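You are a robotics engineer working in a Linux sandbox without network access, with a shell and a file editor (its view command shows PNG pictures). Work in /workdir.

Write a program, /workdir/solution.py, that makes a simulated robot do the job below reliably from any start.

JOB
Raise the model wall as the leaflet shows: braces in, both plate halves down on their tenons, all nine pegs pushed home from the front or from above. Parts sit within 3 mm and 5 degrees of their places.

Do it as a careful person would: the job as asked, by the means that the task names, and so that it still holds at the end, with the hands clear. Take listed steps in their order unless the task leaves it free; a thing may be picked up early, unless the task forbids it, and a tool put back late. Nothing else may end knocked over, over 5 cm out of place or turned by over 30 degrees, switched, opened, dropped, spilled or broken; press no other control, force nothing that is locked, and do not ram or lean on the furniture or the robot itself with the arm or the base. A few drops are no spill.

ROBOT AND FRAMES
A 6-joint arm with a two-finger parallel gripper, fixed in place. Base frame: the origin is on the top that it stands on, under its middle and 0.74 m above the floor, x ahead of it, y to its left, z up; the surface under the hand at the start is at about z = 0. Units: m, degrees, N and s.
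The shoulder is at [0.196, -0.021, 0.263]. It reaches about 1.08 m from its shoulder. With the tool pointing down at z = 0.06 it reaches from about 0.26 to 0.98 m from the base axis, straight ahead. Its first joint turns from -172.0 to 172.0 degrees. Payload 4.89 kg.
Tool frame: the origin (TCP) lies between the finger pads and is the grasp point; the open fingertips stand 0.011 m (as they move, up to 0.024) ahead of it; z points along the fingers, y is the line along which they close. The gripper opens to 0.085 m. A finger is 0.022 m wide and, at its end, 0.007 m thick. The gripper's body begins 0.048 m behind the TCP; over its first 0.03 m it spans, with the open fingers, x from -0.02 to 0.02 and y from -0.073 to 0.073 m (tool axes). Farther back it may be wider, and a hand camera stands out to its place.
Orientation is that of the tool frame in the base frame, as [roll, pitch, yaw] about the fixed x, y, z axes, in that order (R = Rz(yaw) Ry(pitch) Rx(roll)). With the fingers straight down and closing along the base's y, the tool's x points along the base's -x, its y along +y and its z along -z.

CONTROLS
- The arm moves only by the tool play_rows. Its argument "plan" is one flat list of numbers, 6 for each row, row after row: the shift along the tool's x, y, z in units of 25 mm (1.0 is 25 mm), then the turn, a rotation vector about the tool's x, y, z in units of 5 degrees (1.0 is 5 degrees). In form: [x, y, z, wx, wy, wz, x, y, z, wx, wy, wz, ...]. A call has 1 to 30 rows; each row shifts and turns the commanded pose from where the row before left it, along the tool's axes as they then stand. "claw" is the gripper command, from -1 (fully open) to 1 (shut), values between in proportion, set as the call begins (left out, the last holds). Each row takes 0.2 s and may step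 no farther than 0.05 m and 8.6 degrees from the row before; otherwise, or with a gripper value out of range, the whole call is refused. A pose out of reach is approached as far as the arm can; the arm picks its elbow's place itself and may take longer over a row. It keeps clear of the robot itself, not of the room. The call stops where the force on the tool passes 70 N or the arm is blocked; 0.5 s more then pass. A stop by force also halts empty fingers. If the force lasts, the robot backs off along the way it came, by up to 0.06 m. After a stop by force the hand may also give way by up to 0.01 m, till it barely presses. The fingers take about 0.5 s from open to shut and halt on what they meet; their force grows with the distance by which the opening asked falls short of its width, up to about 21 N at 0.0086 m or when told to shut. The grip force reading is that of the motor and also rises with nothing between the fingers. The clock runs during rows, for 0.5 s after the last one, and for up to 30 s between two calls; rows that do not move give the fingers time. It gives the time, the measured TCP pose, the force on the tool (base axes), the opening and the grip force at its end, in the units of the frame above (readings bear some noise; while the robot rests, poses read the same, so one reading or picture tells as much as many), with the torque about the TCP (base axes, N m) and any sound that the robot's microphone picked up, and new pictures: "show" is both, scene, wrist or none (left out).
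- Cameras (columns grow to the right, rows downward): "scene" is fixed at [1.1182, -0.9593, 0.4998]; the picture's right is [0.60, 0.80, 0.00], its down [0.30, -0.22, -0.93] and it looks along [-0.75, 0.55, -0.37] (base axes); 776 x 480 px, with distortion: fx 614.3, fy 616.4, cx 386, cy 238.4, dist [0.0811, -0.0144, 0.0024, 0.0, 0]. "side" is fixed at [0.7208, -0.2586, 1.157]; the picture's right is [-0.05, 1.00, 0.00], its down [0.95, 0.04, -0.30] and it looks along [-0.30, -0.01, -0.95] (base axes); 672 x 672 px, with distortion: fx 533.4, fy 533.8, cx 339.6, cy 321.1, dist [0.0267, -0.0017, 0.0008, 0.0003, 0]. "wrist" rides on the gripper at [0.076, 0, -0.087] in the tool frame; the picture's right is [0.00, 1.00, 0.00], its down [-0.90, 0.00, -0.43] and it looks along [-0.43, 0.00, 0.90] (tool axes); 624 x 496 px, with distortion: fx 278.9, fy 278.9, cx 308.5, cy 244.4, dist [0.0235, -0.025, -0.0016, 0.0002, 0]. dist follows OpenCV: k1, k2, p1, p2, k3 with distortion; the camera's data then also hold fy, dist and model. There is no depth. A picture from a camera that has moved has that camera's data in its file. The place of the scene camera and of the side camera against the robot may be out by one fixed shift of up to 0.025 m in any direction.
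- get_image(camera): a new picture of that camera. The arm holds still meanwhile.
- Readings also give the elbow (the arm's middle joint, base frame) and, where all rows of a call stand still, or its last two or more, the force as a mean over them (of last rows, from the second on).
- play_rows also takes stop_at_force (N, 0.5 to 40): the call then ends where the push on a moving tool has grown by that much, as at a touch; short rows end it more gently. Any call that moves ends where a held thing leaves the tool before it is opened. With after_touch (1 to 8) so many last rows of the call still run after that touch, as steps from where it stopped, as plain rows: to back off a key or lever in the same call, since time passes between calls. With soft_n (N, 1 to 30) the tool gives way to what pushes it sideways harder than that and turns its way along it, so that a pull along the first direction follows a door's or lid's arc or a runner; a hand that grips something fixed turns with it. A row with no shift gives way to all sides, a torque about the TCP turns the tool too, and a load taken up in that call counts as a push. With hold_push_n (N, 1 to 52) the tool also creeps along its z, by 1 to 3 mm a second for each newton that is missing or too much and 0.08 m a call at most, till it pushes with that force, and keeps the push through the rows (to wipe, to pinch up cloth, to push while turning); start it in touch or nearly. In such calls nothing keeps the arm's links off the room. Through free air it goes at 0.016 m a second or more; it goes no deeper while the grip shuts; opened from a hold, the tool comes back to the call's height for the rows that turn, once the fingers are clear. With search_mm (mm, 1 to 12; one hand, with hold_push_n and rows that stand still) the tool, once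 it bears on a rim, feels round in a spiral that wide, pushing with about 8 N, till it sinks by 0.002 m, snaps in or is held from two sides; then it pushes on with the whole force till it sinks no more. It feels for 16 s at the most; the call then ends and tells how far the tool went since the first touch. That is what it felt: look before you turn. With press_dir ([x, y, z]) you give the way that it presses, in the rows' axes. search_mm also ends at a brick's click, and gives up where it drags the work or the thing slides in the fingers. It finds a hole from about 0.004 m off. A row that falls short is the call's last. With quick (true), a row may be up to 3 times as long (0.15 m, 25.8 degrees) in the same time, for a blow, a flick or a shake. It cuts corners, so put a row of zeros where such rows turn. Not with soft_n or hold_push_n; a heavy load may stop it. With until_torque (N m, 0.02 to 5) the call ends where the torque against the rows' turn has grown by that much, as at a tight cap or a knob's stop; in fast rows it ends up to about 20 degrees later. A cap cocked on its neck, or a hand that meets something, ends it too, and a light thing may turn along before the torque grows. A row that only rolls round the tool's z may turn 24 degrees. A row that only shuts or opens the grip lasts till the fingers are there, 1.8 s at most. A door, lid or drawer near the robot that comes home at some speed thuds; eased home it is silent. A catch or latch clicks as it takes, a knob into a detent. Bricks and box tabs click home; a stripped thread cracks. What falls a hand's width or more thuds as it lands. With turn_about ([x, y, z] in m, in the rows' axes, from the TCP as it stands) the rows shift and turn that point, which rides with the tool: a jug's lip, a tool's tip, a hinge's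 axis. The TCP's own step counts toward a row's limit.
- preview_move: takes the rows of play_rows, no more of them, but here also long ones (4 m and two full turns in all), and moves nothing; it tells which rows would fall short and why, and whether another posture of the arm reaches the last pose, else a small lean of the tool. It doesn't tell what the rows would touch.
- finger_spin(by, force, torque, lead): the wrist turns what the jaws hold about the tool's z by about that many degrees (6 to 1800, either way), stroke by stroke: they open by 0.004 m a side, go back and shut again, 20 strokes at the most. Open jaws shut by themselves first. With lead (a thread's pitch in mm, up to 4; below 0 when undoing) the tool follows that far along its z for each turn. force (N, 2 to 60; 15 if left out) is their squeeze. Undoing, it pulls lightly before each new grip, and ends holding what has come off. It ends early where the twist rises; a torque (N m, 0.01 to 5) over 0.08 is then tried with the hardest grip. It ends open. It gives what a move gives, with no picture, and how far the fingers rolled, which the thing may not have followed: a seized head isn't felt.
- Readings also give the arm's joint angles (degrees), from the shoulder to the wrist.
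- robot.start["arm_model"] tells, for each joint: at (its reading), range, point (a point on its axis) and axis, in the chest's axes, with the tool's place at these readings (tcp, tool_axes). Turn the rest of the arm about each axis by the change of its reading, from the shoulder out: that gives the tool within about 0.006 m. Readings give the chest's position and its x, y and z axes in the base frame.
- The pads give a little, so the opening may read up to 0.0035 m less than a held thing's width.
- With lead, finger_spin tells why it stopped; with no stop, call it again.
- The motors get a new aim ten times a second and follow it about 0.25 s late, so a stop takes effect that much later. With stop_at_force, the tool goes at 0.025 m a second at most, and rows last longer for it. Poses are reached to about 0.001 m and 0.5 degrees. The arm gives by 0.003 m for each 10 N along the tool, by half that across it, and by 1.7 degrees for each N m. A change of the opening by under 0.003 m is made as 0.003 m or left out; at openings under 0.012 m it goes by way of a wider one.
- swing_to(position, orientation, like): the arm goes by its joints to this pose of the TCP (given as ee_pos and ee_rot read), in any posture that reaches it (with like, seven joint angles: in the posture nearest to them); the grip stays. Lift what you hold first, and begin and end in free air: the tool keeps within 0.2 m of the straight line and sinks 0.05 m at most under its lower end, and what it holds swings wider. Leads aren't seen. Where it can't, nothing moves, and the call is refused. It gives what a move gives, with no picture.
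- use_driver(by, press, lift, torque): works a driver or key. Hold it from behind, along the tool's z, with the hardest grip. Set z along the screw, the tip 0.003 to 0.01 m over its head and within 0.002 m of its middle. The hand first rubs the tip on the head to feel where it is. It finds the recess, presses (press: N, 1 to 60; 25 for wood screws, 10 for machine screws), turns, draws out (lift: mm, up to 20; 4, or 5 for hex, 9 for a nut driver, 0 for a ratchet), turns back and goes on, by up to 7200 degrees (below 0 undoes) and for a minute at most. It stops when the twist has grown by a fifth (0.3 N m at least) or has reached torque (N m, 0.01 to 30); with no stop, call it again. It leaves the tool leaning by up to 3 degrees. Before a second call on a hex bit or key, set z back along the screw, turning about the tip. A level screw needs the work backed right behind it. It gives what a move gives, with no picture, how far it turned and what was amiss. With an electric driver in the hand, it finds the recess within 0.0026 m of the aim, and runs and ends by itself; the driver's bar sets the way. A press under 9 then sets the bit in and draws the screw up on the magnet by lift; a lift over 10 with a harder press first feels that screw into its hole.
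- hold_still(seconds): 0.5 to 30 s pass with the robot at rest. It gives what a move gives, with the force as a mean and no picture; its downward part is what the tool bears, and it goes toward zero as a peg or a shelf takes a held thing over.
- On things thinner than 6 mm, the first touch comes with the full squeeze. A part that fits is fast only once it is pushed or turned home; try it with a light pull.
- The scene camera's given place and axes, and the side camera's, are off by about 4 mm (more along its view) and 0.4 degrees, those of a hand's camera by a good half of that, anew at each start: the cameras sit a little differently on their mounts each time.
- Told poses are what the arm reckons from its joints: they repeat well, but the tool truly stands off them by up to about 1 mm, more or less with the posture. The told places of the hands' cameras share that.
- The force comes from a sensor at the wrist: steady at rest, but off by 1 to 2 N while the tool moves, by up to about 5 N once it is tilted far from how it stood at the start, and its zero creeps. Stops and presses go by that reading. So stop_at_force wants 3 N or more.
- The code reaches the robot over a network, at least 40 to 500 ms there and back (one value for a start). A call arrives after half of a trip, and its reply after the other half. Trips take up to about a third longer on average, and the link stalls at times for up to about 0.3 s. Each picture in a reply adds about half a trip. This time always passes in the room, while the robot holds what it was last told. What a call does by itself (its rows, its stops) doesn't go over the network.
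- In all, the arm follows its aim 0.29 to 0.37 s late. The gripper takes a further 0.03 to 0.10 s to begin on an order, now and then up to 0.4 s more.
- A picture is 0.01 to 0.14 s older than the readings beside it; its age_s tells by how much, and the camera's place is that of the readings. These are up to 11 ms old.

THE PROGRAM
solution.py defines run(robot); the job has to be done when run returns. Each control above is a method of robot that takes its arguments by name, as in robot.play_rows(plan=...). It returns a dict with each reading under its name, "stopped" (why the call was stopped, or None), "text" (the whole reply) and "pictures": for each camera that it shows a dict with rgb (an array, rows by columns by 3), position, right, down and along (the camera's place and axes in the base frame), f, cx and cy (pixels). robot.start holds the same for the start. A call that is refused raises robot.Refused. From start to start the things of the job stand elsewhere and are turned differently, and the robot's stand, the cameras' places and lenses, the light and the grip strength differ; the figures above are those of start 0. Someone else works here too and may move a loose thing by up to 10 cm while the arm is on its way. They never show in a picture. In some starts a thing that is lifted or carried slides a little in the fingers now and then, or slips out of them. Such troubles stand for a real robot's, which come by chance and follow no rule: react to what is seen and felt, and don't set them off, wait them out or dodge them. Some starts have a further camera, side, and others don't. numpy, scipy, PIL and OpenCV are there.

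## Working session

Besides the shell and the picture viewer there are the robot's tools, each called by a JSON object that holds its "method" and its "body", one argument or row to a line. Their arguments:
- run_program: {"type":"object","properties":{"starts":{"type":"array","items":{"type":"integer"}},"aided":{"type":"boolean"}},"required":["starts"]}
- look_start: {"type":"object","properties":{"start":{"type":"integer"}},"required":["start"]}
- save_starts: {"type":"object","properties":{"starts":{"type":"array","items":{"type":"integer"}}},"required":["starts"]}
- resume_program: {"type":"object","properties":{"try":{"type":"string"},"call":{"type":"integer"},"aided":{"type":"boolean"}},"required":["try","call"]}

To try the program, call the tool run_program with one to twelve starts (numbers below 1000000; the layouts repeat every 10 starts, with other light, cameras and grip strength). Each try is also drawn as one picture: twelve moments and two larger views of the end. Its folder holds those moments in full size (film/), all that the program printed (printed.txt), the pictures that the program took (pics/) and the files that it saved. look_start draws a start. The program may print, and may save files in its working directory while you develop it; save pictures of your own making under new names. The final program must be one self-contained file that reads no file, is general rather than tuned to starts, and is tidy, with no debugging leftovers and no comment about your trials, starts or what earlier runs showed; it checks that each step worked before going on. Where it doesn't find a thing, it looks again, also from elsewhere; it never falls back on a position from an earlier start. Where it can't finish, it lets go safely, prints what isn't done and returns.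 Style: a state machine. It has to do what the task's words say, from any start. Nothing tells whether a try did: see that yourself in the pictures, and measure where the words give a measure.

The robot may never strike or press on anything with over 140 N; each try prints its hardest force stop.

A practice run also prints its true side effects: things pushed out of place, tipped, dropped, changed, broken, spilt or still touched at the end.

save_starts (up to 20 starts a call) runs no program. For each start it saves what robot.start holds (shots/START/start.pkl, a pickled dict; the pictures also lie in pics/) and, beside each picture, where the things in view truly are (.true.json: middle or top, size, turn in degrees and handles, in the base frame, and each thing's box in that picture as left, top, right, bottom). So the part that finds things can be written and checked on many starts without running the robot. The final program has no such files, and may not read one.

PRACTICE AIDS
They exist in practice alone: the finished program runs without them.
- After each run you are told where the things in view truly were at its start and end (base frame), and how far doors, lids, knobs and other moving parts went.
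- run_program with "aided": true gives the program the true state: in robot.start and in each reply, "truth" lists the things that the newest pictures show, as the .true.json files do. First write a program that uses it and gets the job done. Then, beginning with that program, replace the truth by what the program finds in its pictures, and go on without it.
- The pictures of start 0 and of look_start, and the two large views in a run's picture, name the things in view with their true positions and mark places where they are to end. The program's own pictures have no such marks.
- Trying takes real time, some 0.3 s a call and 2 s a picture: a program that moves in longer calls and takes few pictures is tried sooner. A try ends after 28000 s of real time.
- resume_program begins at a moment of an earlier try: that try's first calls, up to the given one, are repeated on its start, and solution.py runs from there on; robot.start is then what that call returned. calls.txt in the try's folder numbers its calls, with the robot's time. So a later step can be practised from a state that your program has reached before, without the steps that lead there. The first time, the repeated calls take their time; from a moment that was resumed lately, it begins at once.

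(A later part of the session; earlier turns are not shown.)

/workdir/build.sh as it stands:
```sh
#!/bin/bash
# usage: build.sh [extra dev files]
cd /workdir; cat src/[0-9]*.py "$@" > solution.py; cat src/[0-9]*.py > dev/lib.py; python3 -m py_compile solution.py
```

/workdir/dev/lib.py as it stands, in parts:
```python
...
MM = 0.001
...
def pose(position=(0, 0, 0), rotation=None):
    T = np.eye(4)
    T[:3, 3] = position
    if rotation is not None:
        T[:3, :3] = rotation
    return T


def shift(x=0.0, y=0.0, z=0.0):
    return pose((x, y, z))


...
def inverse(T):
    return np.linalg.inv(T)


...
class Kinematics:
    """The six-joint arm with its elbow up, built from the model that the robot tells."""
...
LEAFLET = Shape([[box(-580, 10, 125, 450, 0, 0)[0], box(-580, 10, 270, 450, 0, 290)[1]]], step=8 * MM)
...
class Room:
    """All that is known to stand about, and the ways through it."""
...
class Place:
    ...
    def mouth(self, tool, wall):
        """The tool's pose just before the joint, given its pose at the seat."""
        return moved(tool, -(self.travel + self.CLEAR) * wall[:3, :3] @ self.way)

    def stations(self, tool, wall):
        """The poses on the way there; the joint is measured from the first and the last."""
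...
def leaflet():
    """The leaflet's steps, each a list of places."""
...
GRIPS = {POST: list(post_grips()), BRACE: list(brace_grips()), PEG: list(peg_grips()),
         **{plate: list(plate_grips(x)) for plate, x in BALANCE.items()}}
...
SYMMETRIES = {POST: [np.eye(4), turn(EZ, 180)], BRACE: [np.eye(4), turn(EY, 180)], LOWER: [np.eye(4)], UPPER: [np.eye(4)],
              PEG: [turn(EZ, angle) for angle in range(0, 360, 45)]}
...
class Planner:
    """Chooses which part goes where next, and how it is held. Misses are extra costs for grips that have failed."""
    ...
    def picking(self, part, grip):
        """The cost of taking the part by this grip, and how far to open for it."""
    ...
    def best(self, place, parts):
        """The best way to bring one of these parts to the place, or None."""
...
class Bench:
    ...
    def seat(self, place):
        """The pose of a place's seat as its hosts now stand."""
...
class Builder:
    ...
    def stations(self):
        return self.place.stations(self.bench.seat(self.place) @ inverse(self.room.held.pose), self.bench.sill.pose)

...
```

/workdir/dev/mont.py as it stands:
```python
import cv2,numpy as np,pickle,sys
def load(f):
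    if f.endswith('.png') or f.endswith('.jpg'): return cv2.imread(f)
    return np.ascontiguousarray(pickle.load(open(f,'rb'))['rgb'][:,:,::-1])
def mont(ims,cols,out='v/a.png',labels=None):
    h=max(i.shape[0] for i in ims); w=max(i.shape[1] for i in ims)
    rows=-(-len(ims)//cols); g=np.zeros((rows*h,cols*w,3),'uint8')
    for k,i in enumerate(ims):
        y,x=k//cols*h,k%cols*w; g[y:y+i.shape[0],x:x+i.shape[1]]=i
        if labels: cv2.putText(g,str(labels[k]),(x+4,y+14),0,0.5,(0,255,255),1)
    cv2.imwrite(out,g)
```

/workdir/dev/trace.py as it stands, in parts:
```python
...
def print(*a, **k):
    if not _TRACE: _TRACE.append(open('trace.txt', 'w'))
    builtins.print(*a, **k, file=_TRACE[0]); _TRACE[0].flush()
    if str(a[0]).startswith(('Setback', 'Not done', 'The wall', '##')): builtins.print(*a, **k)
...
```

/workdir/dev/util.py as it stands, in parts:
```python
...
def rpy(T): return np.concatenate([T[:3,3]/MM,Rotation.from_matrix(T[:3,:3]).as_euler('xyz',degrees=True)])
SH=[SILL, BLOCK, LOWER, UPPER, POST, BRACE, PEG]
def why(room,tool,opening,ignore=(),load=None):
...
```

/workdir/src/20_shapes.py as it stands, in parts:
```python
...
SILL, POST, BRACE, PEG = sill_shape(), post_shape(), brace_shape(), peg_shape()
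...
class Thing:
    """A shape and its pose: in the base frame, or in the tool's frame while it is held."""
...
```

```bash
cd /workdir; cat src/40_vision.py src/45_finder.py
```

```text
# ---------------------------------------------------------------- pictures and edge fitting

def camera_pose(picture):
    rotation = np.column_stack([picture["right"], picture["down"], picture["along"]])
    return pose(picture["position"], Rotation.from_matrix(rotation).as_matrix())


def lookup(image, pixels, interpolation=cv2.INTER_LINEAR):
    pixels = np.asarray(pixels, np.float32)
    grid = pixels if pixels.ndim == 3 else pixels[:, None]
    values = cv2.remap(image, grid[..., 0], grid[..., 1], interpolation, borderMode=cv2.BORDER_REPLICATE)
    return values if pixels.ndim == 3 else values[:, 0]


class HandCamera:
    """Where the camera sits on the tool: at first as it is told, then as calibrated."""

    def __init__(self, mount):
        self.mount = mount


class View:
    """One picture of the hand's camera."""

    def __init__(self, picture, camera, tool, opening):
        self.image = picture["rgb"].astype(np.float32)
        self.lens = {key: picture[key] for key in ("f", "fy", "cx", "cy", "dist")}
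        self.camera, self.tool, self.opening = camera, tool, opening
        self.open_area = np.pad(np.ones(np.array(self.image.shape[:2]) - 8, np.uint8), 4)
        self.open_area = self.without([apply(self.tool, np.reshape(s, (-1, 3)) * MM) for s in hand_solids(opening)])

    @property
    def eye(self):
        return self.tool @ self.camera.mount

    def pixels(self, local):
        """Where points, given in the camera's frame, appear."""
        depth = np.maximum(local[..., 2], 1e-3)
        x, y = np.clip(local[..., 0] / depth, -1.45, 1.45), np.clip(local[..., 1] / depth, -1.2, 1.2)
        k1, k2, p1, p2, k3 = self.lens["dist"]
        r = np.minimum(x * x + y * y, 2.4)
        gain = 1 + r * (k1 + r * (k2 + r * k3))
        return np.stack([self.lens["f"] * (x * gain + 2 * p1 * x * y + p2 * (r + 2 * x * x)) + self.lens["cx"],
                         self.lens["fy"] * (y * gain + 2 * p2 * x * y + p1 * (r + 2 * y * y)) + self.lens["cy"]], -1)

    def project(self, points):
        return self.pixels(apply(inverse(self.eye), points))

    def without(self, solids):
        """The open part of the picture, less what these convex solids (their corners) cover."""
        area = self.open_area.copy()
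        for corners in solids:
            local = apply(inverse(self.eye), np.linspace(corners[:, None], corners[None], 5).reshape(-1, 3))
            local = local[local[:, 2] > 10 * MM]
            if len(local):
                cv2.fillConvexPoly(area, cv2.convexHull(np.round(self.pixels(local)).astype(np.int32)), 0)
        return cv2.erode(area, np.ones((5, 5), np.uint8))

    def sees(self, points, things):
        """Which of the points (base frame) lie in the picture and are hidden by none of the things."""
        seen = lookup(self.open_area, self.project(points), cv2.INTER_NEAREST) > 0
        seen &= apply(inverse(self.eye), points)[:, 2] > 30 * MM
        for thing in things:
            index = np.flatnonzero(seen)
            if len(index):
                back = inverse(thing.at(self.tool))
                seen[index] = ~thing.shape.hides(apply(back, points[index]), apply(back, self.eye[:3, 3]))
        return seen

    def worth(self, thing):
        """How well the view shows a thing: whole and near is best."""
        points = apply(thing.at(self.tool), thing.shape.outline)
        return self.sees(points, ()).mean() ** 2 / np.linalg.norm(points.mean(0) - self.eye[:3, 3])

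    def profiles(self, pixels, normals, reach):
        """The colour steps met along each normal, every half pixel: offsets, sizes and signed brightness."""
        offsets = np.arange(-reach - 1, reach + 1.1, 0.5)
        across = pixels[:, None] + offsets[None, :, None] * normals[:, None]
        tangents = normals[:, None, ::-1] * (-1, 1)
        colour = sum(lookup(self.image, across + s * tangents, cv2.INTER_CUBIC) for s in (-1.3, 0, 1.3)) / 3
        step = colour[:, 2:] - colour[:, :-2]
        gain = np.sqrt(130 / (colour.mean((1, 2)) + 25))[:, None]
        return offsets[1:-1], np.linalg.norm(step, axis=2) * gain, step.mean(2)


class Edges:
    """The edge samples of a thing that a view should show."""

    def __init__(self, thing, view, things, farthest):
        shape, T = thing.shape, thing.at(view.tool)
        sight = apply(inverse(T), view.eye[:3, 3]) - shape.point
        distance = np.linalg.norm(sight, axis=1)
        sight = unit(sight)
        facing1, facing2 = (shape.n1 * sight).sum(1), (shape.n2 * sight).sum(1)
        crease = facing1 * facing2 > 0
        points = apply(T, shape.point)
        usable = (distance < farthest) & (points[:, 2] > 2 * MM) & ~(shape.smooth & crease)
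        usable &= np.abs((shape.tangent * sight).sum(1)) < 0.97
        index = np.flatnonzero(usable)
        if len(index):
            index = index[view.sees(points[index], [thing] + [t for t in things if t is not thing])]
        self.thing, self.view, self.count = thing, view, len(index)
        if not self.count:
            return
        self.point, self.rim, self.crease = shape.point[index], shape.rim[index], crease[index]
        pixels = view.project(points[index])

        def heading(directions):
            return view.project(points[index] + 0.5 * MM * directions[index] @ T[:3, :3].T) - pixels

        along = unit(heading(shape.tangent))
        self.normal = along[:, ::-1] * (-1, 1)
        n1, n2 = shape.n1, shape.n2
        cosine = (n1 * n2).sum(1, keepdims=True)
        on_face1, on_face2 = unit(cosine * n1 - n2), unit(cosine * n2 - n1)
        side1 = (heading(np.where(shape.rim[:, None], n1, on_face1)) * self.normal).sum(1)
        side2 = (heading(on_face2) * self.normal).sum(1)
        self.side = np.sign(side1)
        self.outer1 = np.abs(side1) < np.abs(side2)
        bevel = shape.bevel[index, None]
        self.bevel1, self.bevel2 = bevel * on_face1[index], bevel * on_face2[index]
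        gaps = (pixels[None] - pixels[:, None]).astype(np.float32)
        over = np.abs(np.einsum("ijk,ik->ij", gaps, self.normal.astype(np.float32)))
        beside = np.abs(np.einsum("ijk,ik->ij", gaps, along.astype(np.float32)))
        crowded = ((over > 0.5) & (over < 2.4) & (beside < 2.5) & (np.abs(along @ along.T) > 0.95)).any(1)
        groups, members, sizes = np.unique(shape.group[index], return_inverse=True, return_counts=True)
        self.share = np.where(crowded & ~self.rim, 0.1, 1.0) / (0.3 ** 2 + sizes[members] * 0.1 ** 2)

    def steps(self, reach):
        """The model's points in the base frame, and the picture's edges around them."""
        points = apply(self.thing.at(self.view.tool), self.point)
        offsets, size, rise = self.view.profiles(self.view.project(points), self.normal, reach)
        peak = np.zeros(size.shape, bool)
        peak[:, 1:-1] = (size[:, 1:-1] >= size[:, :-2]) & (size[:, 1:-1] > size[:, 2:])
        darker1 = rise * self.side[:, None] < 0
        peak &= darker1 | ~self.rim[:, None]
        return points, offsets, size, darker1, peak * np.clip((size - 4) / 18, 0, 1)

    def gradient(self, points):
        """Pixels along the normal for each metre that a point moves."""
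        here = self.view.project(points)
        return np.stack([((self.view.project(points + 1e-4 * e) - here) * self.normal).sum(1) for e in np.eye(3)], 1) / 1e-4

    def match(self, reach):
        """Points, gradients, how far the nearest edge is (pixels), and how clear it is (0 to 1)."""
        points, offsets, size, darker1, clear = self.steps(reach)
        best = (clear * np.exp(-(offsets / reach) ** 2)).argmax(1).clip(1, len(offsets) - 2)
        row = np.arange(self.count)
        before, top, after = size[row, best - 1], size[row, best], size[row, best + 1]
        offset = offsets[best] + 0.5 * np.clip(0.5 * (before - after) / np.minimum(before - 2 * top + after, -1e-6), -1, 1)
        gradient = self.gradient(points)
        first = np.where(self.crease, darker1[row, best], self.outer1)
        bevel = np.where(first[:, None], self.bevel1, self.bevel2) @ self.thing.at(self.view.tool)[:3, :3].T
        return points, gradient, offset - (gradient * bevel).sum(1), clear[row, best]


def leverage(frame, points, gradient):
    """Pixels for each unit of a twist in this frame."""
    local, slope = apply(inverse(frame), points), gradient @ frame[:3, :3]
    return np.hstack([slope, np.cross(local, slope)])


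class Guess:
    """A pose to be refined: things that move as one, and their spread (mm, degrees) in a frame."""

    def __init__(self, things, frame, spread):
        self.things, self.frame = things, frame
        self.spread = np.array(spread, float) * np.repeat([MM, DEG], 3)
        self.starts = [thing.pose for thing in things]
        self.x = np.zeros(6)
        self.support = self.samples = 0
        self.error = self.spread

    def set(self, x):
        self.x = x
        change = self.frame @ twist(x) @ inverse(self.frame)
        for thing, start in zip(self.things, self.starts):
            thing.pose = change @ start

    def leverage(self, view, points, gradient):
        frame = moved(self.frame, self.frame[:3, :3] @ self.x[:3])
        return leverage(view.tool @ frame if self.things[0].held else frame, points, gradient)

    def edges(self, views, things, farthest):
        found = (Edges(thing, view, things, farthest) for thing in self.things for view in views)
        return [edges for edges in found if edges.count]


def scan(guess, views, things, farthest=0.45):
    """Searches the guess's whole spread for the pose that meets most edges."""
    rng = np.random.default_rng(0)
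    reach, responses, levers, weights = 20, [], [], []
    for edges in guess.edges(views, things, farthest):
        points, offsets, _, _, clear = edges.steps(reach)
        responses.append(clear)
        levers.append(guess.leverage(edges.view, points, edges.gradient(points)))
        weights.append(edges.share * np.where(edges.rim, 1.5, 1))
    if not responses:
        return
    keep = rng.permutation(sum(map(len, weights)))[:500]
    response, lever, weight = (np.concatenate(x)[keep] for x in (responses, levers, weights))
    rows = np.arange(len(keep))[:, None]
    tries = rng.normal(size=(2500, 6)) * guess.spread * 1.2 - guess.x
    tries[0] = 0
    for blur, narrowing in ((2.2, 0.3), (1.5, 0.12), (1.0, 0.05), (0.8, 0)):
        kernel = np.exp(-0.5 * ((offsets[:, None] - offsets) / blur) ** 2)
        soft = np.pad((response[:, :, None] * kernel[None]).max(1), ((0, 0), (1, 1)))
        columns = np.clip(np.rint((lever @ tries.T - offsets[0]) * 2) + 1, 0, len(offsets) + 1).astype(int)
        score = weight @ soft[rows, columns] / weight.sum()
        score -= 0.004 * (((tries + guess.x) / guess.spread) ** 2).sum(1)
        best = tries[np.argsort(-score)[:25]]
        tries = np.vstack([best, np.repeat(best, 40, 0) + rng.normal(size=(1000, 6)) * guess.spread * narrowing])
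    guess.set(guess.x + best[0])


def refine(guesses, views, things, farthest=0.45, play=0.0, free_mount=False, reaches=(3, 2.5, 2, 2)):
    """Least squares on the edges. Each view may be out by play (m); free_mount frees the camera's mount."""
    camera = views[0].camera
    spread = np.concatenate([g.spread for g in guesses] + [np.full(3 * len(views), play + 1e-7)]
                            + [np.repeat([3 * MM, 0.3 * DEG], 3) if free_mount else np.full(6, 1e-8)])
    first_view, x = 6 * len(guesses), np.zeros(len(spread))
    x[:first_view] = np.concatenate([g.x for g in guesses])
    tools, mount = [view.tool for view in views], camera.mount
    for turn_number, reach in enumerate(reaches):
        if turn_number % 3 == 0:
            sets = [g.edges(views, things, farthest) for g in guesses]
        normal, right = np.diag(1 / spread ** 2), -x / spread ** 2
        for k, (guess, edge_sets) in enumerate(zip(guesses, sets)):
            met, total, guess.samples = np.zeros(2), np.zeros(2), 0
            for edges in edge_sets:
                points, gradient, miss, clear = edges.match(reach)
                rows = np.zeros((edges.count, len(x)))
                rows[:, 6 * k:6 * k + 6] = guess.leverage(edges.view, points, gradient)
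                rows[:, -6:] = -leverage(edges.view.eye, points, gradient)
                if not edges.thing.held:
                    column = first_view + 3 * views.index(edges.view)
                    rows[:, column:column + 3] = -gradient
                weight = edges.share * clear / (1 + (miss / (0.3 * reach)) ** 2) ** 2
                normal += rows.T @ (rows * weight[:, None])
                right += rows.T @ (weight * miss)
                shares = edges.share * np.array([~edges.rim, edges.rim])
                met += shares @ (np.minimum(2 * clear, 1) * (np.abs(miss) < 0.9))
                total += shares.sum(1)
                guess.samples += edges.count
            guess.support = (met @ (1, 3)) / (total @ (1, 3) + 1e-9)
        covariance = np.linalg.inv(normal * np.outer(spread, spread)) * np.outer(spread, spread)
        x = x + covariance @ right
        for k, guess in enumerate(guesses):
            guess.set(x[6 * k:6 * k + 6])
            guess.error = np.sqrt(np.diag(covariance)[6 * k:6 * k + 6])
        for k, (view, tool) in enumerate(zip(views, tools)):
            view.tool = moved(tool, x[first_view + 3 * k:first_view + 3 * k + 3])
        if free_mount:
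            camera.mount = mount @ twist(x[-6:])
    for view, tool in zip(views, tools):
        view.tool = tool


def calibrate(thing, views):
    """Fits the camera's mount and the pose of a thing that the views show from all sides."""
    rows, offsets = [1e-1 * np.eye(6)], [np.zeros(6)]
    for view in views:
        copy = Thing(thing.shape, thing.pose)
        guess = Guess([copy], pose(thing.centre), (4, 4, 4, 0.4, 0.4, 0.5))
        scan(guess, [view], [])
        refine([guess], [view], [])
        rows.append(guess.support ** 2 * np.hstack([np.eye(3), -view.eye[:3, :3]]))
        offsets.append(guess.support ** 2 * guess.x[:3])
    x = np.linalg.lstsq(np.vstack(rows), np.concatenate(offsets), rcond=None)[0]
    thing.pose = moved(thing.pose, x[:3])
    views[0].camera.mount = views[0].camera.mount @ pose(x[3:])
    guess = Guess([thing], pose(thing.centre), (3, 3, 1.5, 0.4, 0.4, 1))
    refine([guess], views, [], play=1.5 * MM, free_mount=True, reaches=(5, 4, 4, 3, 3, 3))
    refine([guess], views, [], play=0.3 * MM, free_mount=True)
    return guess


# ---------------------------------------------------------------- finding things on the bench

# For each shape, the sides that it can lie on.
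UNDERSIDES = {SILL: [-EZ], BLOCK: [-EZ], POST: [EX, EY], BRACE: [-EZ, EY, -EY],
              LOWER: [-EZ, EZ, EY, -EY], UPPER: [-EZ, EZ, EY, -EY], PEG: [unit(EX - 0.085 * EZ)]}


def resting(shape, underside):
    """The pose of a shape that lies on this side over the origin."""
    T = pose(rotation=axes(-underside, np.roll(underside, 1)).T)
    return moved(T, -np.append(apply(T, shape.centre)[:2], apply(T, shape.corners)[:, 2].min()))


def nearest_side(shape, down):
    """The side to lie on that is nearest to a direction in the shape's frame."""
    sides = [turn(EZ, a)[:3, :3] @ UNDERSIDES[PEG][0] for a in range(0, 360, 45)] if shape is PEG else np.vstack([np.eye(3), -np.eye(3)])
    return max(sides, key=lambda side: side @ down)


def flat(thing):
    """The pose that a thing comes to if it is lowered onto the bare bench."""
    down = thing.pose[:3, :3] @ nearest_side(thing.shape, -thing.pose[2, :3])
    T = about(thing.centre, np.cross(down, -EZ), np.arccos(np.clip(-down[2], -1, 1)) / DEG) @ thing.pose
    return moved(T, -Thing(thing.shape, T).lowest * EZ)


def propped(thing, others):
    """The pose that a thing comes to if it is lowered onto the others."""
    T = thing.pose
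    for _ in range(6):
        points, centre = apply(T, thing.shape.outline), apply(T, thing.shape.centre)
        ground = np.max([other.heights(points) for other in others], axis=0)
        rise = np.column_stack([np.ones(len(points)), points[:, :2] - centre[:2]])
        up, a, b = linprog((1, 0, 0), -rise, points[:, 2] - ground, bounds=[(None, None), (-0.12, 0.12), (-0.12, 0.12)]).x
        T = moved(about(centre, (b, -a, 0), np.arctan(np.hypot(a, b)) / DEG) @ T, up * EZ)
    return T


def overlap(a, b, share=0.2):
    """Whether two things would take up the same room."""
    def sunk(a, b):
        return (b.shape.depth(apply(inverse(b.pose) @ a.pose, a.shape.core)) < 0).mean()

    return not (a.held or b.held) and max(sunk(a, b), sunk(b, a)) > share


def log_colours(view):
    """The camera flattens highlights; this undoes that."""
    return np.log(-np.log(1 - (cv2.GaussianBlur(view.image, (0, 0), 0.7) + 8) / 275))


class Finder:
    """Searches a patch of the bench for wood of a given outline, then tries the edges there."""

    def __init__(self, views, known, frame, extent, cell=3 * MM):
        self.views, self.known, self.beds, self.frame, self.cell = views, [], [], frame, cell
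        x0, x1, y0, y1 = extent
        self.grid = np.stack(np.meshgrid(np.arange(x0, x1, cell), np.arange(y0, y1, cell), [0.0]), -1)[:, :, 0]
        tones = [np.dstack([colour[..., :2].mean(2) - colour[..., 2], colour.mean(2)]) for colour in map(log_colours, views)]
        bare = np.concatenate([layer[np.isfinite(layer[..., 0])] for layer in self.layers(self.masked(tones, known), 0.0)] + [[(0, 0)]])
        grey, light = np.percentile(bare[:, 0], 40), np.percentile(bare[:, 1], 65)
        # Wood is yellower than the grey bench, or else lighter.
        self.maps = [np.clip((t[..., 0] - grey + 0.3 * np.maximum(t[..., 1] - light, 0) - 0.19) / 0.13, -1, 1).astype(np.float32) for t in tones]
        self.pass_over(known)

    def masked(self, maps, things):
        """The maps without what these things or the hand cover."""
        maps = [values.copy() for values in maps]
        for view, values in zip(self.views, maps):
            values[view.without([apply(thing.at(view.tool), solid) for thing in things for solid in thing.shape.solids]) == 0] = np.nan
        return maps

    def pass_over(self, things):
        self.known += things
        self.maps = self.masked(self.maps, things)

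    def layers(self, maps, height):
        """What each view shows over the patch at this height."""
        points = apply(self.frame, self.grid + height * EZ)
        for view, values in zip(self.views, maps):
            pixels = view.project(points)
            pixels[apply(inverse(view.eye), points)[..., 2] < 0.03] = 0
            for bed in self.beds:
                back = inverse(bed.pose)
                pixels[bed.shape.hides(apply(back, points.reshape(-1, 3)), apply(back, view.eye[:3, 3])).reshape(points.shape[:2])] = 0
            yield lookup(values, pixels)

    def matches(self, shape, underside):
        """Scores and poses where the shape's cross-section fits what all views show to be wood."""
        rest = resting(shape, underside)
        top = apply(rest, shape.corners)[:, 2].max()
        height = top * {SILL: 0.2, LOWER: 0.45, PEG: 0.4}.get(shape, 0.7)
        wood = np.nan_to_num(np.fmin.reduce(list(self.layers(self.maps, height)))).astype(np.float32)
        half = int((shape.radius + 0.012) / self.cell) + 1
        across = np.arange(-half, half + 1) * self.cell
        outside = shape.depth(apply(inverse(rest), np.stack(np.meshgrid(across, across, [height]), -1)[:, :, 0]))
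        inner, band = outside <= 0, (outside > 2 * MM) & (outside < 10 * MM)
        kernel = (0.55 * inner / inner.sum() - 0.45 * band / band.sum()).astype(np.float32)
        yaws = np.arange(0, 360, 3 if shape.radius > 0.14 else 6)
        scores = np.array([cv2.filter2D(wood, -1, cv2.warpAffine(kernel, cv2.getRotationMatrix2D((half, half), -float(yaw), 1),
                                                                kernel.shape), borderType=cv2.BORDER_CONSTANT) for yaw in yaws])
        found, gap = [], int(max(0.015, 0.3 * shape.radius) / self.cell)
        while len(found) < 14 and scores.max() > 0.15:
            k, row, column = np.unravel_index(scores.argmax(), scores.shape)
            found.append((scores.max(), self.frame @ pose(self.grid[row, column]) @ turn(EZ, yaws[k]) @ rest))
            scores[np.abs((yaws - yaws[k] + 180) % 360 - 180) < 25, max(row - gap, 0):row + gap, max(column - gap, 0):column + gap] = 0
        return found

    def wooden(self, thing):
        """Whether the views show enough of the thing's place, and wood there."""
        solids = thing.shape.solids
        points = apply(thing.pose, np.vstack([np.linspace(s.mean(0), s.mean(0) + 0.7 * (s - s.mean(0)), 4).reshape(-1, 3) for s in solids]))
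        values = np.array([np.where(view.sees(points, self.known), lookup(values, view.project(points)), np.nan)
                           for view, values in zip(self.views, self.maps)])
        return np.isfinite(values).any(0).mean() > 0.25 and np.nanmean(values) > 0

    def fit(self, shape, T, tilt=0.3):
        thing = Thing(shape, T)
        guess = Guess([thing], pose(thing.centre), (4, 4, 1.5 + tilt / 2, tilt, tilt, min(6, 0.2 / shape.radius)))
        views = sorted(self.views, key=lambda view: -view.worth(thing))[:3]
        scan(guess, views, self.known, farthest=1.2)
        refine([guess], views, self.known, farthest=1.2, play=1.5 * MM)
        sound = guess.samples > 30 and self.wooden(thing) and not any(overlap(thing, other, 0.1) for other in self.known)
        return guess.support * sound, thing

    def fits(self, shape, T, fallen):
        """The fits for a match: lying flat and, if it may have fallen there, on what it would touch."""
        thing = Thing(shape, T)
        if not any(overlap(thing, other) for other in self.known):
            yield self.fit(shape, T, tilt=2 if shape is PEG else 0.3)
        low = [other for other in self.known if not other.held and other.centre[2] < 0.07]
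        thing.pose = propped(thing, low) if fallen else T
        distance, degrees = apart(T, thing.pose)
        if (distance > 2 * MM or degrees > 4) and not any(overlap(thing, other) for other in self.known):
            yield self.fit(shape, thing.pose, tilt=4)

    def find(self, shape, count=1, fallen=False, least=0.66):
        """Up to count things of this shape, the clearest first; fallen ones may lie on any side."""
        matches = [m for side in UNDERSIDES[shape][:None if fallen else 1] for m in self.matches(shape, side)]
        fits = ((support, score, thing) for score, T in sorted(matches, key=lambda match: -match[0])
                for support, thing in self.fits(shape, T, fallen))
        found = []
        for support, _, thing in sorted(itertools.islice(fits, (20 if fallen else 6) + 2 * count), key=lambda fit: -fit[0] - 0.3 * fit[1]):
            if support > least and len(found) < count and not any(overlap(thing, other) for other in found):
                found.append(thing)
        return found


class PegFinder(Finder):
    """A peg can lie wholly on the sill or the block, where it only shows by being darker and redder."""

    def __init__(self, views, known, frame, extent):
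        super().__init__(views, known, frame, extent, 1.5 * MM)
        points = apply(frame, self.grid).reshape(-1, 3)
        self.grid[..., 2] = np.max([bed.heights(points) for bed in self.beds], axis=0).reshape(self.grid.shape[:2])

    def pass_over(self, things):
        self.known += things
        self.beds += [thing for thing in things if thing.shape in (SILL, BLOCK)]
        for values, colour in zip(self.maps, map(log_colours, self.views)):
            ruddy = colour[..., 0] - colour[..., 1] - 0.25 * colour.mean(2)
            standing_out = cv2.morphologyEx(ruddy, cv2.MORPH_TOPHAT, cv2.getStructuringElement(cv2.MORPH_ELLIPSE, (27, 27)))
            np.minimum(values, np.clip((standing_out - 0.17) / 0.1, -1, 1), out=values)
        self.maps = self.masked(self.maps, [thing for thing in things if thing not in self.beds])
```

```bash
cd /workdir; export OMP_NUM_THREADS=1 OPENBLAS_NUM_THREADS=1; ./build.sh; python3 dev/t3.py 0; cat dev/util.py; cat dev/trace.py; cat dev/hooks.py; cat dev/tr.sh
```

```text
layout 0 25 mit 4.0 s30/2 z[7,0,-7] | let 1.7 s31/23 z[-6,0,-8] | the right post NONE | br1 1.1 | br2 1.0 | br3 1.4 | br4 2.2 | lof 0.0 | upf 1.3 | pe1 2.1 | pe2 1.4 | pe3 2.4 | pe4 1.7 | pe5 1.6 | pe6 1.7 | pe7 2.2 | pe8 2.2 | pe9 2.5
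import sys,time,pickle,json,glob,os; sys.path.insert(0,'/workdir/dev')
from lib import *
from mont import mont
np.set_printoptions(precision=3,suppress=True,linewidth=200)
def from_truth(t):
    c=np.array(t['centre'],float); y=t['yaw']; n=t['name']
    if n=='model post': return Thing(POST,pose(c)@turn(EZ,y)@turn(EY,90)@shift(0,0,-.0695))
    if n=='knee brace': return Thing(BRACE,pose(c)@turn(EZ,y)@shift(0,.005,0))
    if n.startswith('lower'): return Thing(LOWER,pose((c[0],c[1],0))@turn(EZ,y)@shift(.0985,0,0))
    if n.startswith('upper'): return Thing(UPPER,pose((c[0],c[1],0))@turn(EZ,y)@shift(-.1085,0,0))
    return Thing(PEG,pose((c[0],c[1],.05))@turn(EZ,y))
def overlay(view,things,scale=2,crop=None,farthest=2):
    im=np.ascontiguousarray(view.image[:,:,::-1].astype(np.uint8))
    x0,y0,x1,y1=crop or (0,0,im.shape[1],im.shape[0])
    im=cv2.resize(im[y0:y1,x0:x1],None,fx=scale,fy=scale,interpolation=cv2.INTER_CUBIC)
    for t in things:
        e=Edges(t,view,things,farthest)
        if e.count:
            for p in view.project(apply(t.at(view.tool),e.point)):
                q=((p-(x0,y0)+0.5)*scale-0.5)
                cv2.circle(im,(int(round(q[0]*8)),int(round(q[1]*8))),5,(255,0,255) if t.held else (0,255,0),-1,cv2.LINE_AA,3)
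    return im
def load_views(run,numbers=None,calibrated=True):
    files=sorted(glob.glob(f'/workdir/runs/{run}/view*.pkl'))
    if numbers is not None: files=[f'/workdir/runs/{run}/view{k:03d}.pkl' for k in numbers]
    ds=[pickle.load(open(f,'rb')) for f in files]
    cam=HandCamera(ds[-1]['mount'])
    return [View(d['picture'],cam,d['tool'] if 'tool' in d else camera_pose(d['picture'])@inverse(d['told']),d['opening']) for d in ds]
def six(T): return np.concatenate([T[:3,3]/MM,rotvec(T)/DEG])
def rpy(T): return np.concatenate([T[:3,3]/MM,Rotation.from_matrix(T[:3,:3]).as_euler('xyz',degrees=True)])
SH=[SILL, BLOCK, LOWER, UPPER, POST, BRACE, PEG]
def why(room,tool,opening,ignore=(),load=None):
    K=room.kinematics; q=K.solve(tool)
    if q is None: return 'no ik'
    others=[t for t in room.things+room.fixtures if not t.held and t not in ignore]; m=np.vstack(room.links(q)[1:])
    names={SILL:'sill',BLOCK:'block',LOWER:'lower',UPPER:'upper',POST:'post',BRACE:'brace',PEG:'peg',STAND:'stand',LEAFLET:'leaflet'}
    r=[(room.gap(m[:,:3],[o],m[:,3]),'arm-'+names[o.shape]) for o in others]+[(room.hand_gap(tool,opening,[o]),'hand-'+names[o.shape]) for o in others]
    if load: r+=[(room.load_gap(tool,load,[o]),'load-'+names[o.shape]) for o in others]
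    r+=[(room.own_room(room.links(q),apply(tool,gripper_shape(opening)[0][::6])),'self')]
    r.sort(); return np.round(q/DEG).astype(int).tolist(),round(room.clearance(tool,opening,load,ignore)*1e3,1),[(round(a*1e3,1),b) for a,b in r[:2]]
import lib as _lib
def load_state(path):
    G=vars(_lib); reg=[SILL, BLOCK, LOWER, UPPER, POST, BRACE, PEG, STAND, LEAFLET] + [g for s in (POST, BRACE, PEG, LOWER, UPPER) for g in GRIPS[s] + TURNING_GRIPS.get(s, [])]
    class U(pickle.Unpickler):
        def persistent_load(s,k): return None if k=='robot' else G[k[4:]] if isinstance(k,str) else reg[k]
    return U(open(path,'rb')).load()
def residuals(thing,view,things,farthest=.35,least=4):
    e=Edges(thing,view,things,farthest)
    if not e.count: return
    pts,grad,miss,clear=e.match(3)
    T=thing.at(view.tool); g=grad@T[:3,:3]
    key=[tuple(np.round(np.concatenate([p-t*(p@t),t])*[1e3,1e3,1e3,1,1,1],1)) for p,t in zip(e.point,[thing.shape.tangent[np.flatnonzero((thing.shape.point==p).all(1))[0]] for p in e.point])]
    for k in sorted(set(key)):
        m=np.array([x==k for x in key])&(clear>.2)
        if m.sum()>=least:
            gm=g[m].mean(0); d=np.median(miss[m])
            print('  at',np.round(e.point[m].mean(0)*1e3,1),'t',np.array(k[3:]),'n',m.sum(),'rim' if e.rim[m][0] else 'crease' if e.crease[m][0] else 'sil','px %.2f sd %.2f'%(d,miss[m].std()),'mm',np.round(gm/(gm@gm)*d*1e3,2))

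# ---- dev trace of the Builder: goes to trace.txt; only setbacks are printed
import builtins, traceback
RESUME = None
REAL_CAP = 4500
_TRACE = []
def print(*a, **k):
    if not _TRACE: _TRACE.append(open('trace.txt', 'w'))
    builtins.print(*a, **k, file=_TRACE[0]); _TRACE[0].flush()
    if str(a[0]).startswith(('Setback', 'Not done', 'The wall', '##')): builtins.print(*a, **k)
NAMES = {SILL: 'sill', BLOCK: 'block', LOWER: 'lower', UPPER: 'upper', POST: 'post', BRACE: 'brace', PEG: 'peg'}
def r1(x): return np.round(x, 1) + 0.0
BUILDER = []
def inwall(T):
    b = BUILDER[0].bench
    T = inverse(b.wall if b.wall is not None else b.sill.pose if b.sill else np.eye(4)) @ T
    return np.round(np.concatenate([T[:3, 3] / MM, Rotation.from_matrix(T[:3, :3]).as_euler('xyz', degrees=True)])).astype(int)
_fit = Bench.fit
def _tfit(self, things, views, frame, spread, *a, **k):
    g = _fit(self, things, views, frame, spread, *a, **k)
    what = 'wall' if things[0].shape is SILL else NAMES[things[0].shape] + (' held' if things[0].held else '')
    rel = ''
    if len(things) == 1 and things[0] in self.built and what != 'wall':
        rel = str(r1(six(inverse(self.sill.pose @ pose(self.built[things[0]][:3, 3])) @ things[0].pose @ pose(rotation=self.built[things[0]][:3, :3].T))))
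    print('    fit', what, 'v%s' % [v.number for v in views], gx(g), rel)
    save_fit('x', views, self.room.things)
    return g
Bench.fit = _tfit
_find = Finder.find
def _tfind(self, shape, *a, **k):
    fit, log = self.fit, {}
    def logged(*a, **k):
        s, t = fit(*a, **k); log[t] = s; return s, t
    self.fit = logged; t0 = time.time()
    r = _find(self, shape, *a, **k); del self.fit
    print('    find', NAMES[shape], 'v%s' % [v.number for v in self.views], ['%s s%.2f' % (inwall(t.pose), log[t]) for t in r], 'others', r1(100 * np.array(sorted((s for t, s in log.items() if t not in r), reverse=True)[:4])), '%.0fs' % (time.time() - t0))
    save_fit('f', self.views, self.known + r)
    return r
Finder.find = _tfind
_feed = Arm.feed
def _tfeed(self, way, distance, force, *a, **k):
    R = BUILDER[0].bench.wall[:3, :3]; p0, f0 = self.tool[:3, 3], self.force; rows = []
    play = self.play
    def logged(*a, **k):
        s = play(*a, **k); rows.append(((self.tool[:3, 3] - p0) @ way / MM, R.T @ (self.force - f0), s)); return s
    self.play = logged
    try: r = _feed(self, way, distance, force, *a, **k)
    finally:
        del self.play
        last = np.zeros(3); out = []
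        for n, (d, f, s) in enumerate(rows):
            if np.linalg.norm(f - last) > 1.5 or s or n == len(rows) - 1: out.append('%.1f:%d,%d,%d%s' % (d, *np.round(f), ' ' + s if s else '')); last = f
        print('    feed %.1f |' % (distance / MM), ' '.join(out))
    return r
Arm.feed = _tfeed
_lacking = Builder.lacking
def _tlack(self, T):
    r = _lacking(self, T); self.last_lack = r; return r
Builder.lacking = _tlack
_step = Builder.step
def _tstep(self, state):
    if state.__name__ in ('choose', 'search'): checkpoint(self)
    t0 = time.time(); self.last_lack = None; before = self.setbacks; t = self.arm.reply['t']; p0 = self.arm.tool
    print('%s [%s] call %d t %.0f' % (state.__name__, self.place.name if self.place else '', CALLS[0], t))
    r = _step(self, state)
    if self.setbacks > before:
        e = self.trouble
        if not isinstance(e, Trouble): print('## ' + ''.join(traceback.format_exception(e))[-600:])
        print('##   [%s] call %d, %.0f s and %.0f mm into the state, tool %s' % (self.place.name, CALLS[0], self.arm.reply['t'] - t, apart(p0, self.arm.tool)[0] / MM, inwall(self.arm.tool)[:3]))
        self.trouble = type(e)(str(e)) if isinstance(e, Trouble) else Trouble(str(e))
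    if self.last_lack is not None: print('    lacking %.1f' % (self.last_lack / MM))
    if state.__name__ == 'choose' and self.job: print('    job', self.job.place.name, inwall(self.job.part.pose), 'cost %.1f' % self.job.cost, 'berth %s' % inwall(self.job.berth) if self.job.berth is not None else '', '%.0fs' % (time.time() - t0))
    if state.__name__ == 'grasp': print('    width %.1f' % (self.arm.opening / MM))
    return r
Builder.step = _tstep
def run(robot):
    t0 = time.time()
    robot = Counting(robot)
    b = restore(RESUME, robot) if RESUME else Builder(robot)
    BUILDER[:] = [b]
    state = b.choose if RESUME else b.survey
    while state and time.time() - t0 < REAL_CAP: state = b.step(state)
    if state: print('## cut off by the dev cap')
    checkpoint(b)
    print('## %d calls, %.0f s real, %.0f s cpu, %.0f s robot' % (CALLS[0], time.time() - t0, time.process_time(), b.arm.reply['t']))

# ---- dev hooks
import pickle, time
np.set_printoptions(precision=2, suppress=True, linewidth=200)
LOG = []
TRUTH = [None]
_View_init = View.__init__
def _vi(self, picture, camera, tool, opening):
    _View_init(self, picture, camera, tool, opening)
    self.number = len(LOG); LOG.append(1)
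    pickle.dump(dict(picture=picture, tool=tool, mount=camera.mount, opening=opening, truth=TRUTH[0]), open('view%03d.pkl' % self.number, 'wb'))
View.__init__ = _vi
def six(T):
    return np.concatenate([T[:3, 3] / MM, rotvec(T) / DEG])
import io
CALLS = [0]
VERBOSE = True
class Counting:
    def __init__(s, r): s.r = r; s.start = r.start; s.Refused = r.Refused
    def __getattr__(s, n):
        f = getattr(s.r, n)
        def g(**k):
            CALLS[0] += 1
            r = f(**k)
            if isinstance(r, dict) and r.get('truth'): TRUTH[0] = r['truth']
            if isinstance(r, dict) and (r.get('stopped') or 'out of reach' in r.get('text', '')) and VERBOSE: print('   !', CALLS[0], r['text'][:400].replace('\n', ' | '))
            if n == 'preview_move' and r.get('would fall short') and VERBOSE: print('   ? preview', CALLS[0], r['text'][:300].replace('\n', ' | '))
            return r
        return g
def _registry():
    return [SILL, BLOCK, LOWER, UPPER, POST, BRACE, PEG, STAND, LEAFLET] + [g for s in (POST, BRACE, PEG, LOWER, UPPER) for g in GRIPS[s] + TURNING_GRIPS.get(s, [])]
def checkpoint(obj):
    reg = {id(o): k for k, o in enumerate(_registry())}
    G = globals()
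    class P(pickle.Pickler):
        def persistent_id(s, o):
            if isinstance(o, Counting): return 'robot'
            if isinstance(o, type) and G.get(o.__name__) is o and o.__module__ == Thing.__module__: return 'cls:' + o.__name__
            return reg.get(id(o))
    P(open('state%04d.pkl' % CALLS[0], 'wb')).dump(obj)
def restore(path, robot):
    reg = _registry()
    G = globals()
    class U(pickle.Unpickler):
        def persistent_load(s, k): return robot if k == 'robot' else G[k[4:]] if isinstance(k, str) else reg[k]
    CALLS[0] = int(path[-8:-4])
    return U(open(path, 'rb')).load()
def save_fit(name, views, things):
    reg = _registry()
    pickle.dump(([v.number for v in views], [(reg.index(t.shape), t.pose, t.held) for t in things]), open('fit%03d_%s.pkl' % (views[-1].number, name), 'wb'))
def gx(g): return '%s s%.2f n%d' % ((g.x / np.repeat([MM, DEG], 3)).round(1), g.support, g.samples)
#!/bin/bash
# dev/tr.sh RUN FROM COUNT: condensed trace from the first line that matches FROM
awk -v pat="$2" 'f||$0~pat{f=1;print}' /workdir/runs/$1/trace.txt | grep -vE "^    fit|lacking|^(lift|carry|present|release|check|approach|recover|back_out|insert) |width|^ ##" | head -${3:-40} | cut -c1-170
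```

```bash
cd /workdir; export OMP_NUM_THREADS=1 OPENBLAS_NUM_THREADS=1; cat > dev/t43.py <<'EOF'
from util import *
s=pickle.load(open('shots/0/start.pkl','rb')); K=Kinematics(s)
L=pickle.load(open('dev/layouts.pkl','rb'))
lay=int(sys.argv[1])
room=Room(K); room.things=[Thing(SH[k],T) for k,T in L[lay]]; W=room.things[0].pose; B=room.things[1].pose
room.things+=[Thing(PEG,B@shift(i*.04,j*.04,.05)) for i in(-1,0,1) for j in (-1,0,1)]
room.fixtures.append(Thing(LEAFLET,W)); pl=Planner(room,W,collections.Counter())
P=leaflet()[0]
posts=[t for t in room.things if t.shape is POST]
for p in posts: print(rpy(inverse(W)@p.pose))
for pc in P:
    for k,p in enumerate(posts):
        h=pl.best(pc,[p]); print(pc.name,k,h and round(h.cost,1))
pc=P[2]
for k,p in enumerate(posts):
  for g in GRIPS[POST]:
    c,o=pl.picking(p,g)
    if c<np.inf:
        for S in SYMMETRIES[POST]:
            tool=W@pc.seat@S@g.pose
            way=[tool,pc.mouth(tool,W),pc.stations(tool,W)[0],tool@shift(z=-.05)]
            ws=[why(room,T,g.width+7*MM,[p]) for T in way]
            w=min(ws,key=lambda w:-1e9 if w=='no ik' else w[1])
            if w!='no ik' and w[1]>-40: print(k,np.round(g.pose[:3,2],2),round(g.cost,1),round(c,1),w)
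EOF
python3 dev/t43.py 0 | head -70
```

```text
[-252.821 -209.221   20.354  -79.59    89.691  -92.302]
[-222.953  -98.532   20.058  -57.671   89.876  -65.731]
[   4.535 -240.385   21.074 -116.569   89.906  -97.075]
the left post 0 0.5
the left post 1 0.5
the left post 2 0.7
the middle post 0 3.9
the middle post 1 4.0
the middle post 2 4.1
the right post 0 None
the right post 1 None
the right post 2 None
0 [ 0.71  0.   -0.71] 0.2 0.0 ([-72, -4, 149, 102, 77, -167], 40.0, [(np.float64(27.4), 'self'), (40.0, 'arm-block')])
0 [ 0.71  0.   -0.71] 1.2 0.0 ([-72, -1, 150, 106, 77, -167], 40.0, [(32.0, 'self'), (40.0, 'arm-block')])
0 [ 0.71  0.   -0.71] 1.5 0.0 ([-72, -17, 143, 82, 77, -167], np.float64(17.3), [(np.float64(5.8), 'self'), (40.0, 'arm-block')])
0 [ 0.71  0.   -0.71] 2.9 0.0 ([-72, -20, 141, 78, 77, -167], np.float64(-2.6), [(np.float64(-0.9), 'self'), (40.0, 'arm-block')])
0 [ 0.71  0.   -0.71] 2.9 0.0 ([15, -17, 151, 120, 133, 111], np.float64(-28.0), [(np.float64(-9.3), 'self'), (40.0, 'arm-block')])
0 [ 0.8  0.  -0.6] 0.3 0.0 ([-73, 4, 147, 99, 77, -169], 40.0, [(np.float64(31.3), 'self'), (40.0, 'arm-block')])
0 [ 0.8  0.  -0.6] 1.3 0.0 ([-73, 7, 148, 103, 77, -169], np.float64(32.2), [(np.float64(31.9), 'self'), (np.float64(32.2), 'hand-sill')])
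0 [ 0.8  0.  -0.6] 1.7 0.0 ([-73, -10, 142, 81, 77, -169], np.float64(17.6), [(np.float64(5.9), 'self'), (40.0, 'arm-block')])
0 [ 0.8  0.  -0.6] 3.0 0.0 ([-73, -13, 140, 76, 77, -169], np.float64(-7.7), [(np.float64(-2.6), 'self'), (40.0, 'arm-block')])
0 [ 0.6  0.  -0.8] 1.2 0.0 ([-70, -13, 151, 103, 78, -164], 40.0, [(np.float64(19.8), 'self'), (40.0, 'arm-block')])
0 [ 0.6  0.  -0.8] 2.2 0.0 ([-70, -10, 152, 107, 78, -164], 40.0, [(np.float64(24.1), 'self'), (40.0, 'arm-block')])
0 [ 0.6  0.  -0.8] 2.5 0.0 ([-70, -25, 143, 84, 78, -164], np.float64(19.0), [(np.float64(6.3), 'self'), (40.0, 'arm-block')])
0 [ 0.87  0.   -0.5 ] 0.8 0.0 ([-74, 10, 145, 96, 76, -172], np.float64(31.2), [(np.float64(30.8), 'self'), (np.float64(31.2), 'hand-sill')])
0 [ 0.87  0.   -0.5 ] 1.8 0.0 ([-74, 14, 145, 100, 76, -172], np.float64(13.1), [(np.float64(13.1), 'hand-sill'), (np.float64(31.3), 'self')])
0 [ 0.87  0.   -0.5 ] 2.1 0.0 ([-74, -3, 140, 78, 76, -172], np.float64(23.1), [(np.float64(7.7), 'self'), (40.0, 'arm-block')])
0 [ 0.87  0.   -0.5 ] 3.5 0.0 ([-74, -6, 139, 74, 76, -172], np.float64(-13.4), [(np.float64(-4.5), 'self'), (40.0, 'arm-block')])
1 [ 0.71  0.   -0.71] 0.2 0.1 ([-72, -4, 149, 102, 77, -167], 40.0, [(np.float64(27.4), 'self'), (40.0, 'arm-block')])
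1 [ 0.71  0.   -0.71] 1.2 0.0 ([-72, -1, 150, 106, 77, -167], 40.0, [(32.0, 'self'), (40.0, 'arm-block')])
1 [ 0.71  0.   -0.71] 1.5 0.1 ([-72, -17, 143, 82, 77, -167], np.float64(17.3), [(np.float64(5.8), 'self'), (40.0, 'arm-block')])
1 [ 0.71  0.   -0.71] 2.9 0.1 ([-72, -20, 141, 78, 77, -167], np.float64(-2.6), [(np.float64(-0.9), 'self'), (40.0, 'arm-block')])
1 [ 0.71  0.   -0.71] 2.9 0.1 ([15, -17, 151, 120, 133, 111], np.float64(-28.0), [(np.float64(-9.3), 'self'), (40.0, 'arm-block')])
1 [ 0.8  0.  -0.6] 0.3 0.0 ([-73, 4, 147, 99, 77, -169], 40.0, [(np.float64(31.3), 'self'), (40.0, 'arm-block')])
1 [ 0.8  0.  -0.6] 1.3 0.0 ([-73, 7, 148, 103, 77, -169], np.float64(32.2), [(np.float64(31.9), 'self'), (np.float64(32.2), 'hand-sill')])
1 [ 0.8  0.  -0.6] 1.7 0.1 ([-73, -10, 142, 81, 77, -169], np.float64(17.6), [(np.float64(5.9), 'self'), (40.0, 'arm-block')])
1 [ 0.8  0.  -0.6] 3.0 0.1 ([-73, -13, 140, 76, 77, -169], np.float64(-7.7), [(np.float64(-2.6), 'self'), (40.0, 'arm-block')])
1 [ 0.87  0.   -0.5 ] 0.8 0.0 ([-74, 10, 145, 96, 76, -172], np.float64(31.2), [(np.float64(30.8), 'self'), (np.float64(31.2), 'hand-sill')])
1 [ 0.87  0.   -0.5 ] 1.8 0.0 ([-74, 14, 145, 100, 76, -172], np.float64(13.1), [(np.float64(13.1), 'hand-sill'), (np.float64(31.3), 'self')])
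1 [ 0.87  0.   -0.5 ] 2.1 0.1 ([-74, -3, 140, 78, 76, -172], np.float64(23.1), [(np.float64(7.7), 'self'), (40.0, 'arm-block')])
1 [ 0.87  0.   -0.5 ] 3.5 0.1 ([-74, -6, 139, 74, 76, -172], np.float64(-13.4), [(np.float64(-4.5), 'self'), (40.0, 'arm-block')])
2 [ 0.71  0.   -0.71] 0.2 0.2 ([-72, -4, 149, 102, 77, -167], 40.0, [(np.float64(27.4), 'self'), (40.0, 'arm-block')])
2 [ 0.71  0.   -0.71] 1.2 0.2 ([-72, -1, 150, 106, 77, -167], 40.0, [(32.0, 'self'), (40.0, 'arm-block')])
2 [ 0.71  0.   -0.71] 1.5 0.2 ([-72, -17, 143, 82, 77, -167], np.float64(17.3), [(np.float64(5.8), 'self'), (40.0, 'arm-block')])
2 [ 0.71  0.   -0.71] 2.9 0.3 ([-72, -20, 141, 78, 77, -167], np.float64(-2.6), [(np.float64(-0.9), 'self'), (40.0, 'arm-block')])
2 [ 0.71  0.   -0.71] 2.9 0.3 ([15, -17, 151, 120, 133, 111], np.float64(-28.0), [(np.float64(-9.3), 'self'), (40.0, 'arm-block')])
2 [ 0.8  0.  -0.6] 0.3 0.2 ([-73, 4, 147, 99, 77, -169], 40.0, [(np.float64(31.3), 'self'), (40.0, 'arm-block')])
2 [ 0.8  0.  -0.6] 1.3 0.2 ([-73, 7, 148, 103, 77, -169], np.float64(32.2), [(np.float64(31.9), 'self'), (np.float64(32.2), 'hand-sill')])
2 [ 0.8  0.  -0.6] 1.7 0.2 ([-73, -10, 142, 81, 77, -169], np.float64(17.6), [(np.float64(5.9), 'self'), (40.0, 'arm-block')])
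2 [ 0.8  0.  -0.6] 3.0 0.3 ([-73, -13, 140, 76, 77, -169], np.float64(-7.7), [(np.float64(-2.6), 'self'), (40.0, 'arm-block')])
2 [ 0.87  0.   -0.5 ] 0.8 0.2 ([-74, 10, 145, 96, 76, -172], np.float64(31.2), [(np.float64(30.8), 'self'), (np.float64(31.2), 'hand-sill')])
2 [ 0.87  0.   -0.5 ] 1.8 0.2 ([-74, 14, 145, 100, 76, -172], np.float64(13.1), [(np.float64(13.1), 'hand-sill'), (np.float64(31.3), 'self')])
2 [ 0.87  0.   -0.5 ] 2.1 0.2 ([-74, -3, 140, 78, 76, -172], np.float64(23.1), [(np.float64(7.7), 'self'), (40.0, 'arm-block')])
2 [ 0.87  0.   -0.5 ] 3.5 0.2 ([-74, -6, 139, 74, 76, -172], np.float64(-13.4), [(np.float64(-4.5), 'self'), (40.0, 'arm-block')])
```

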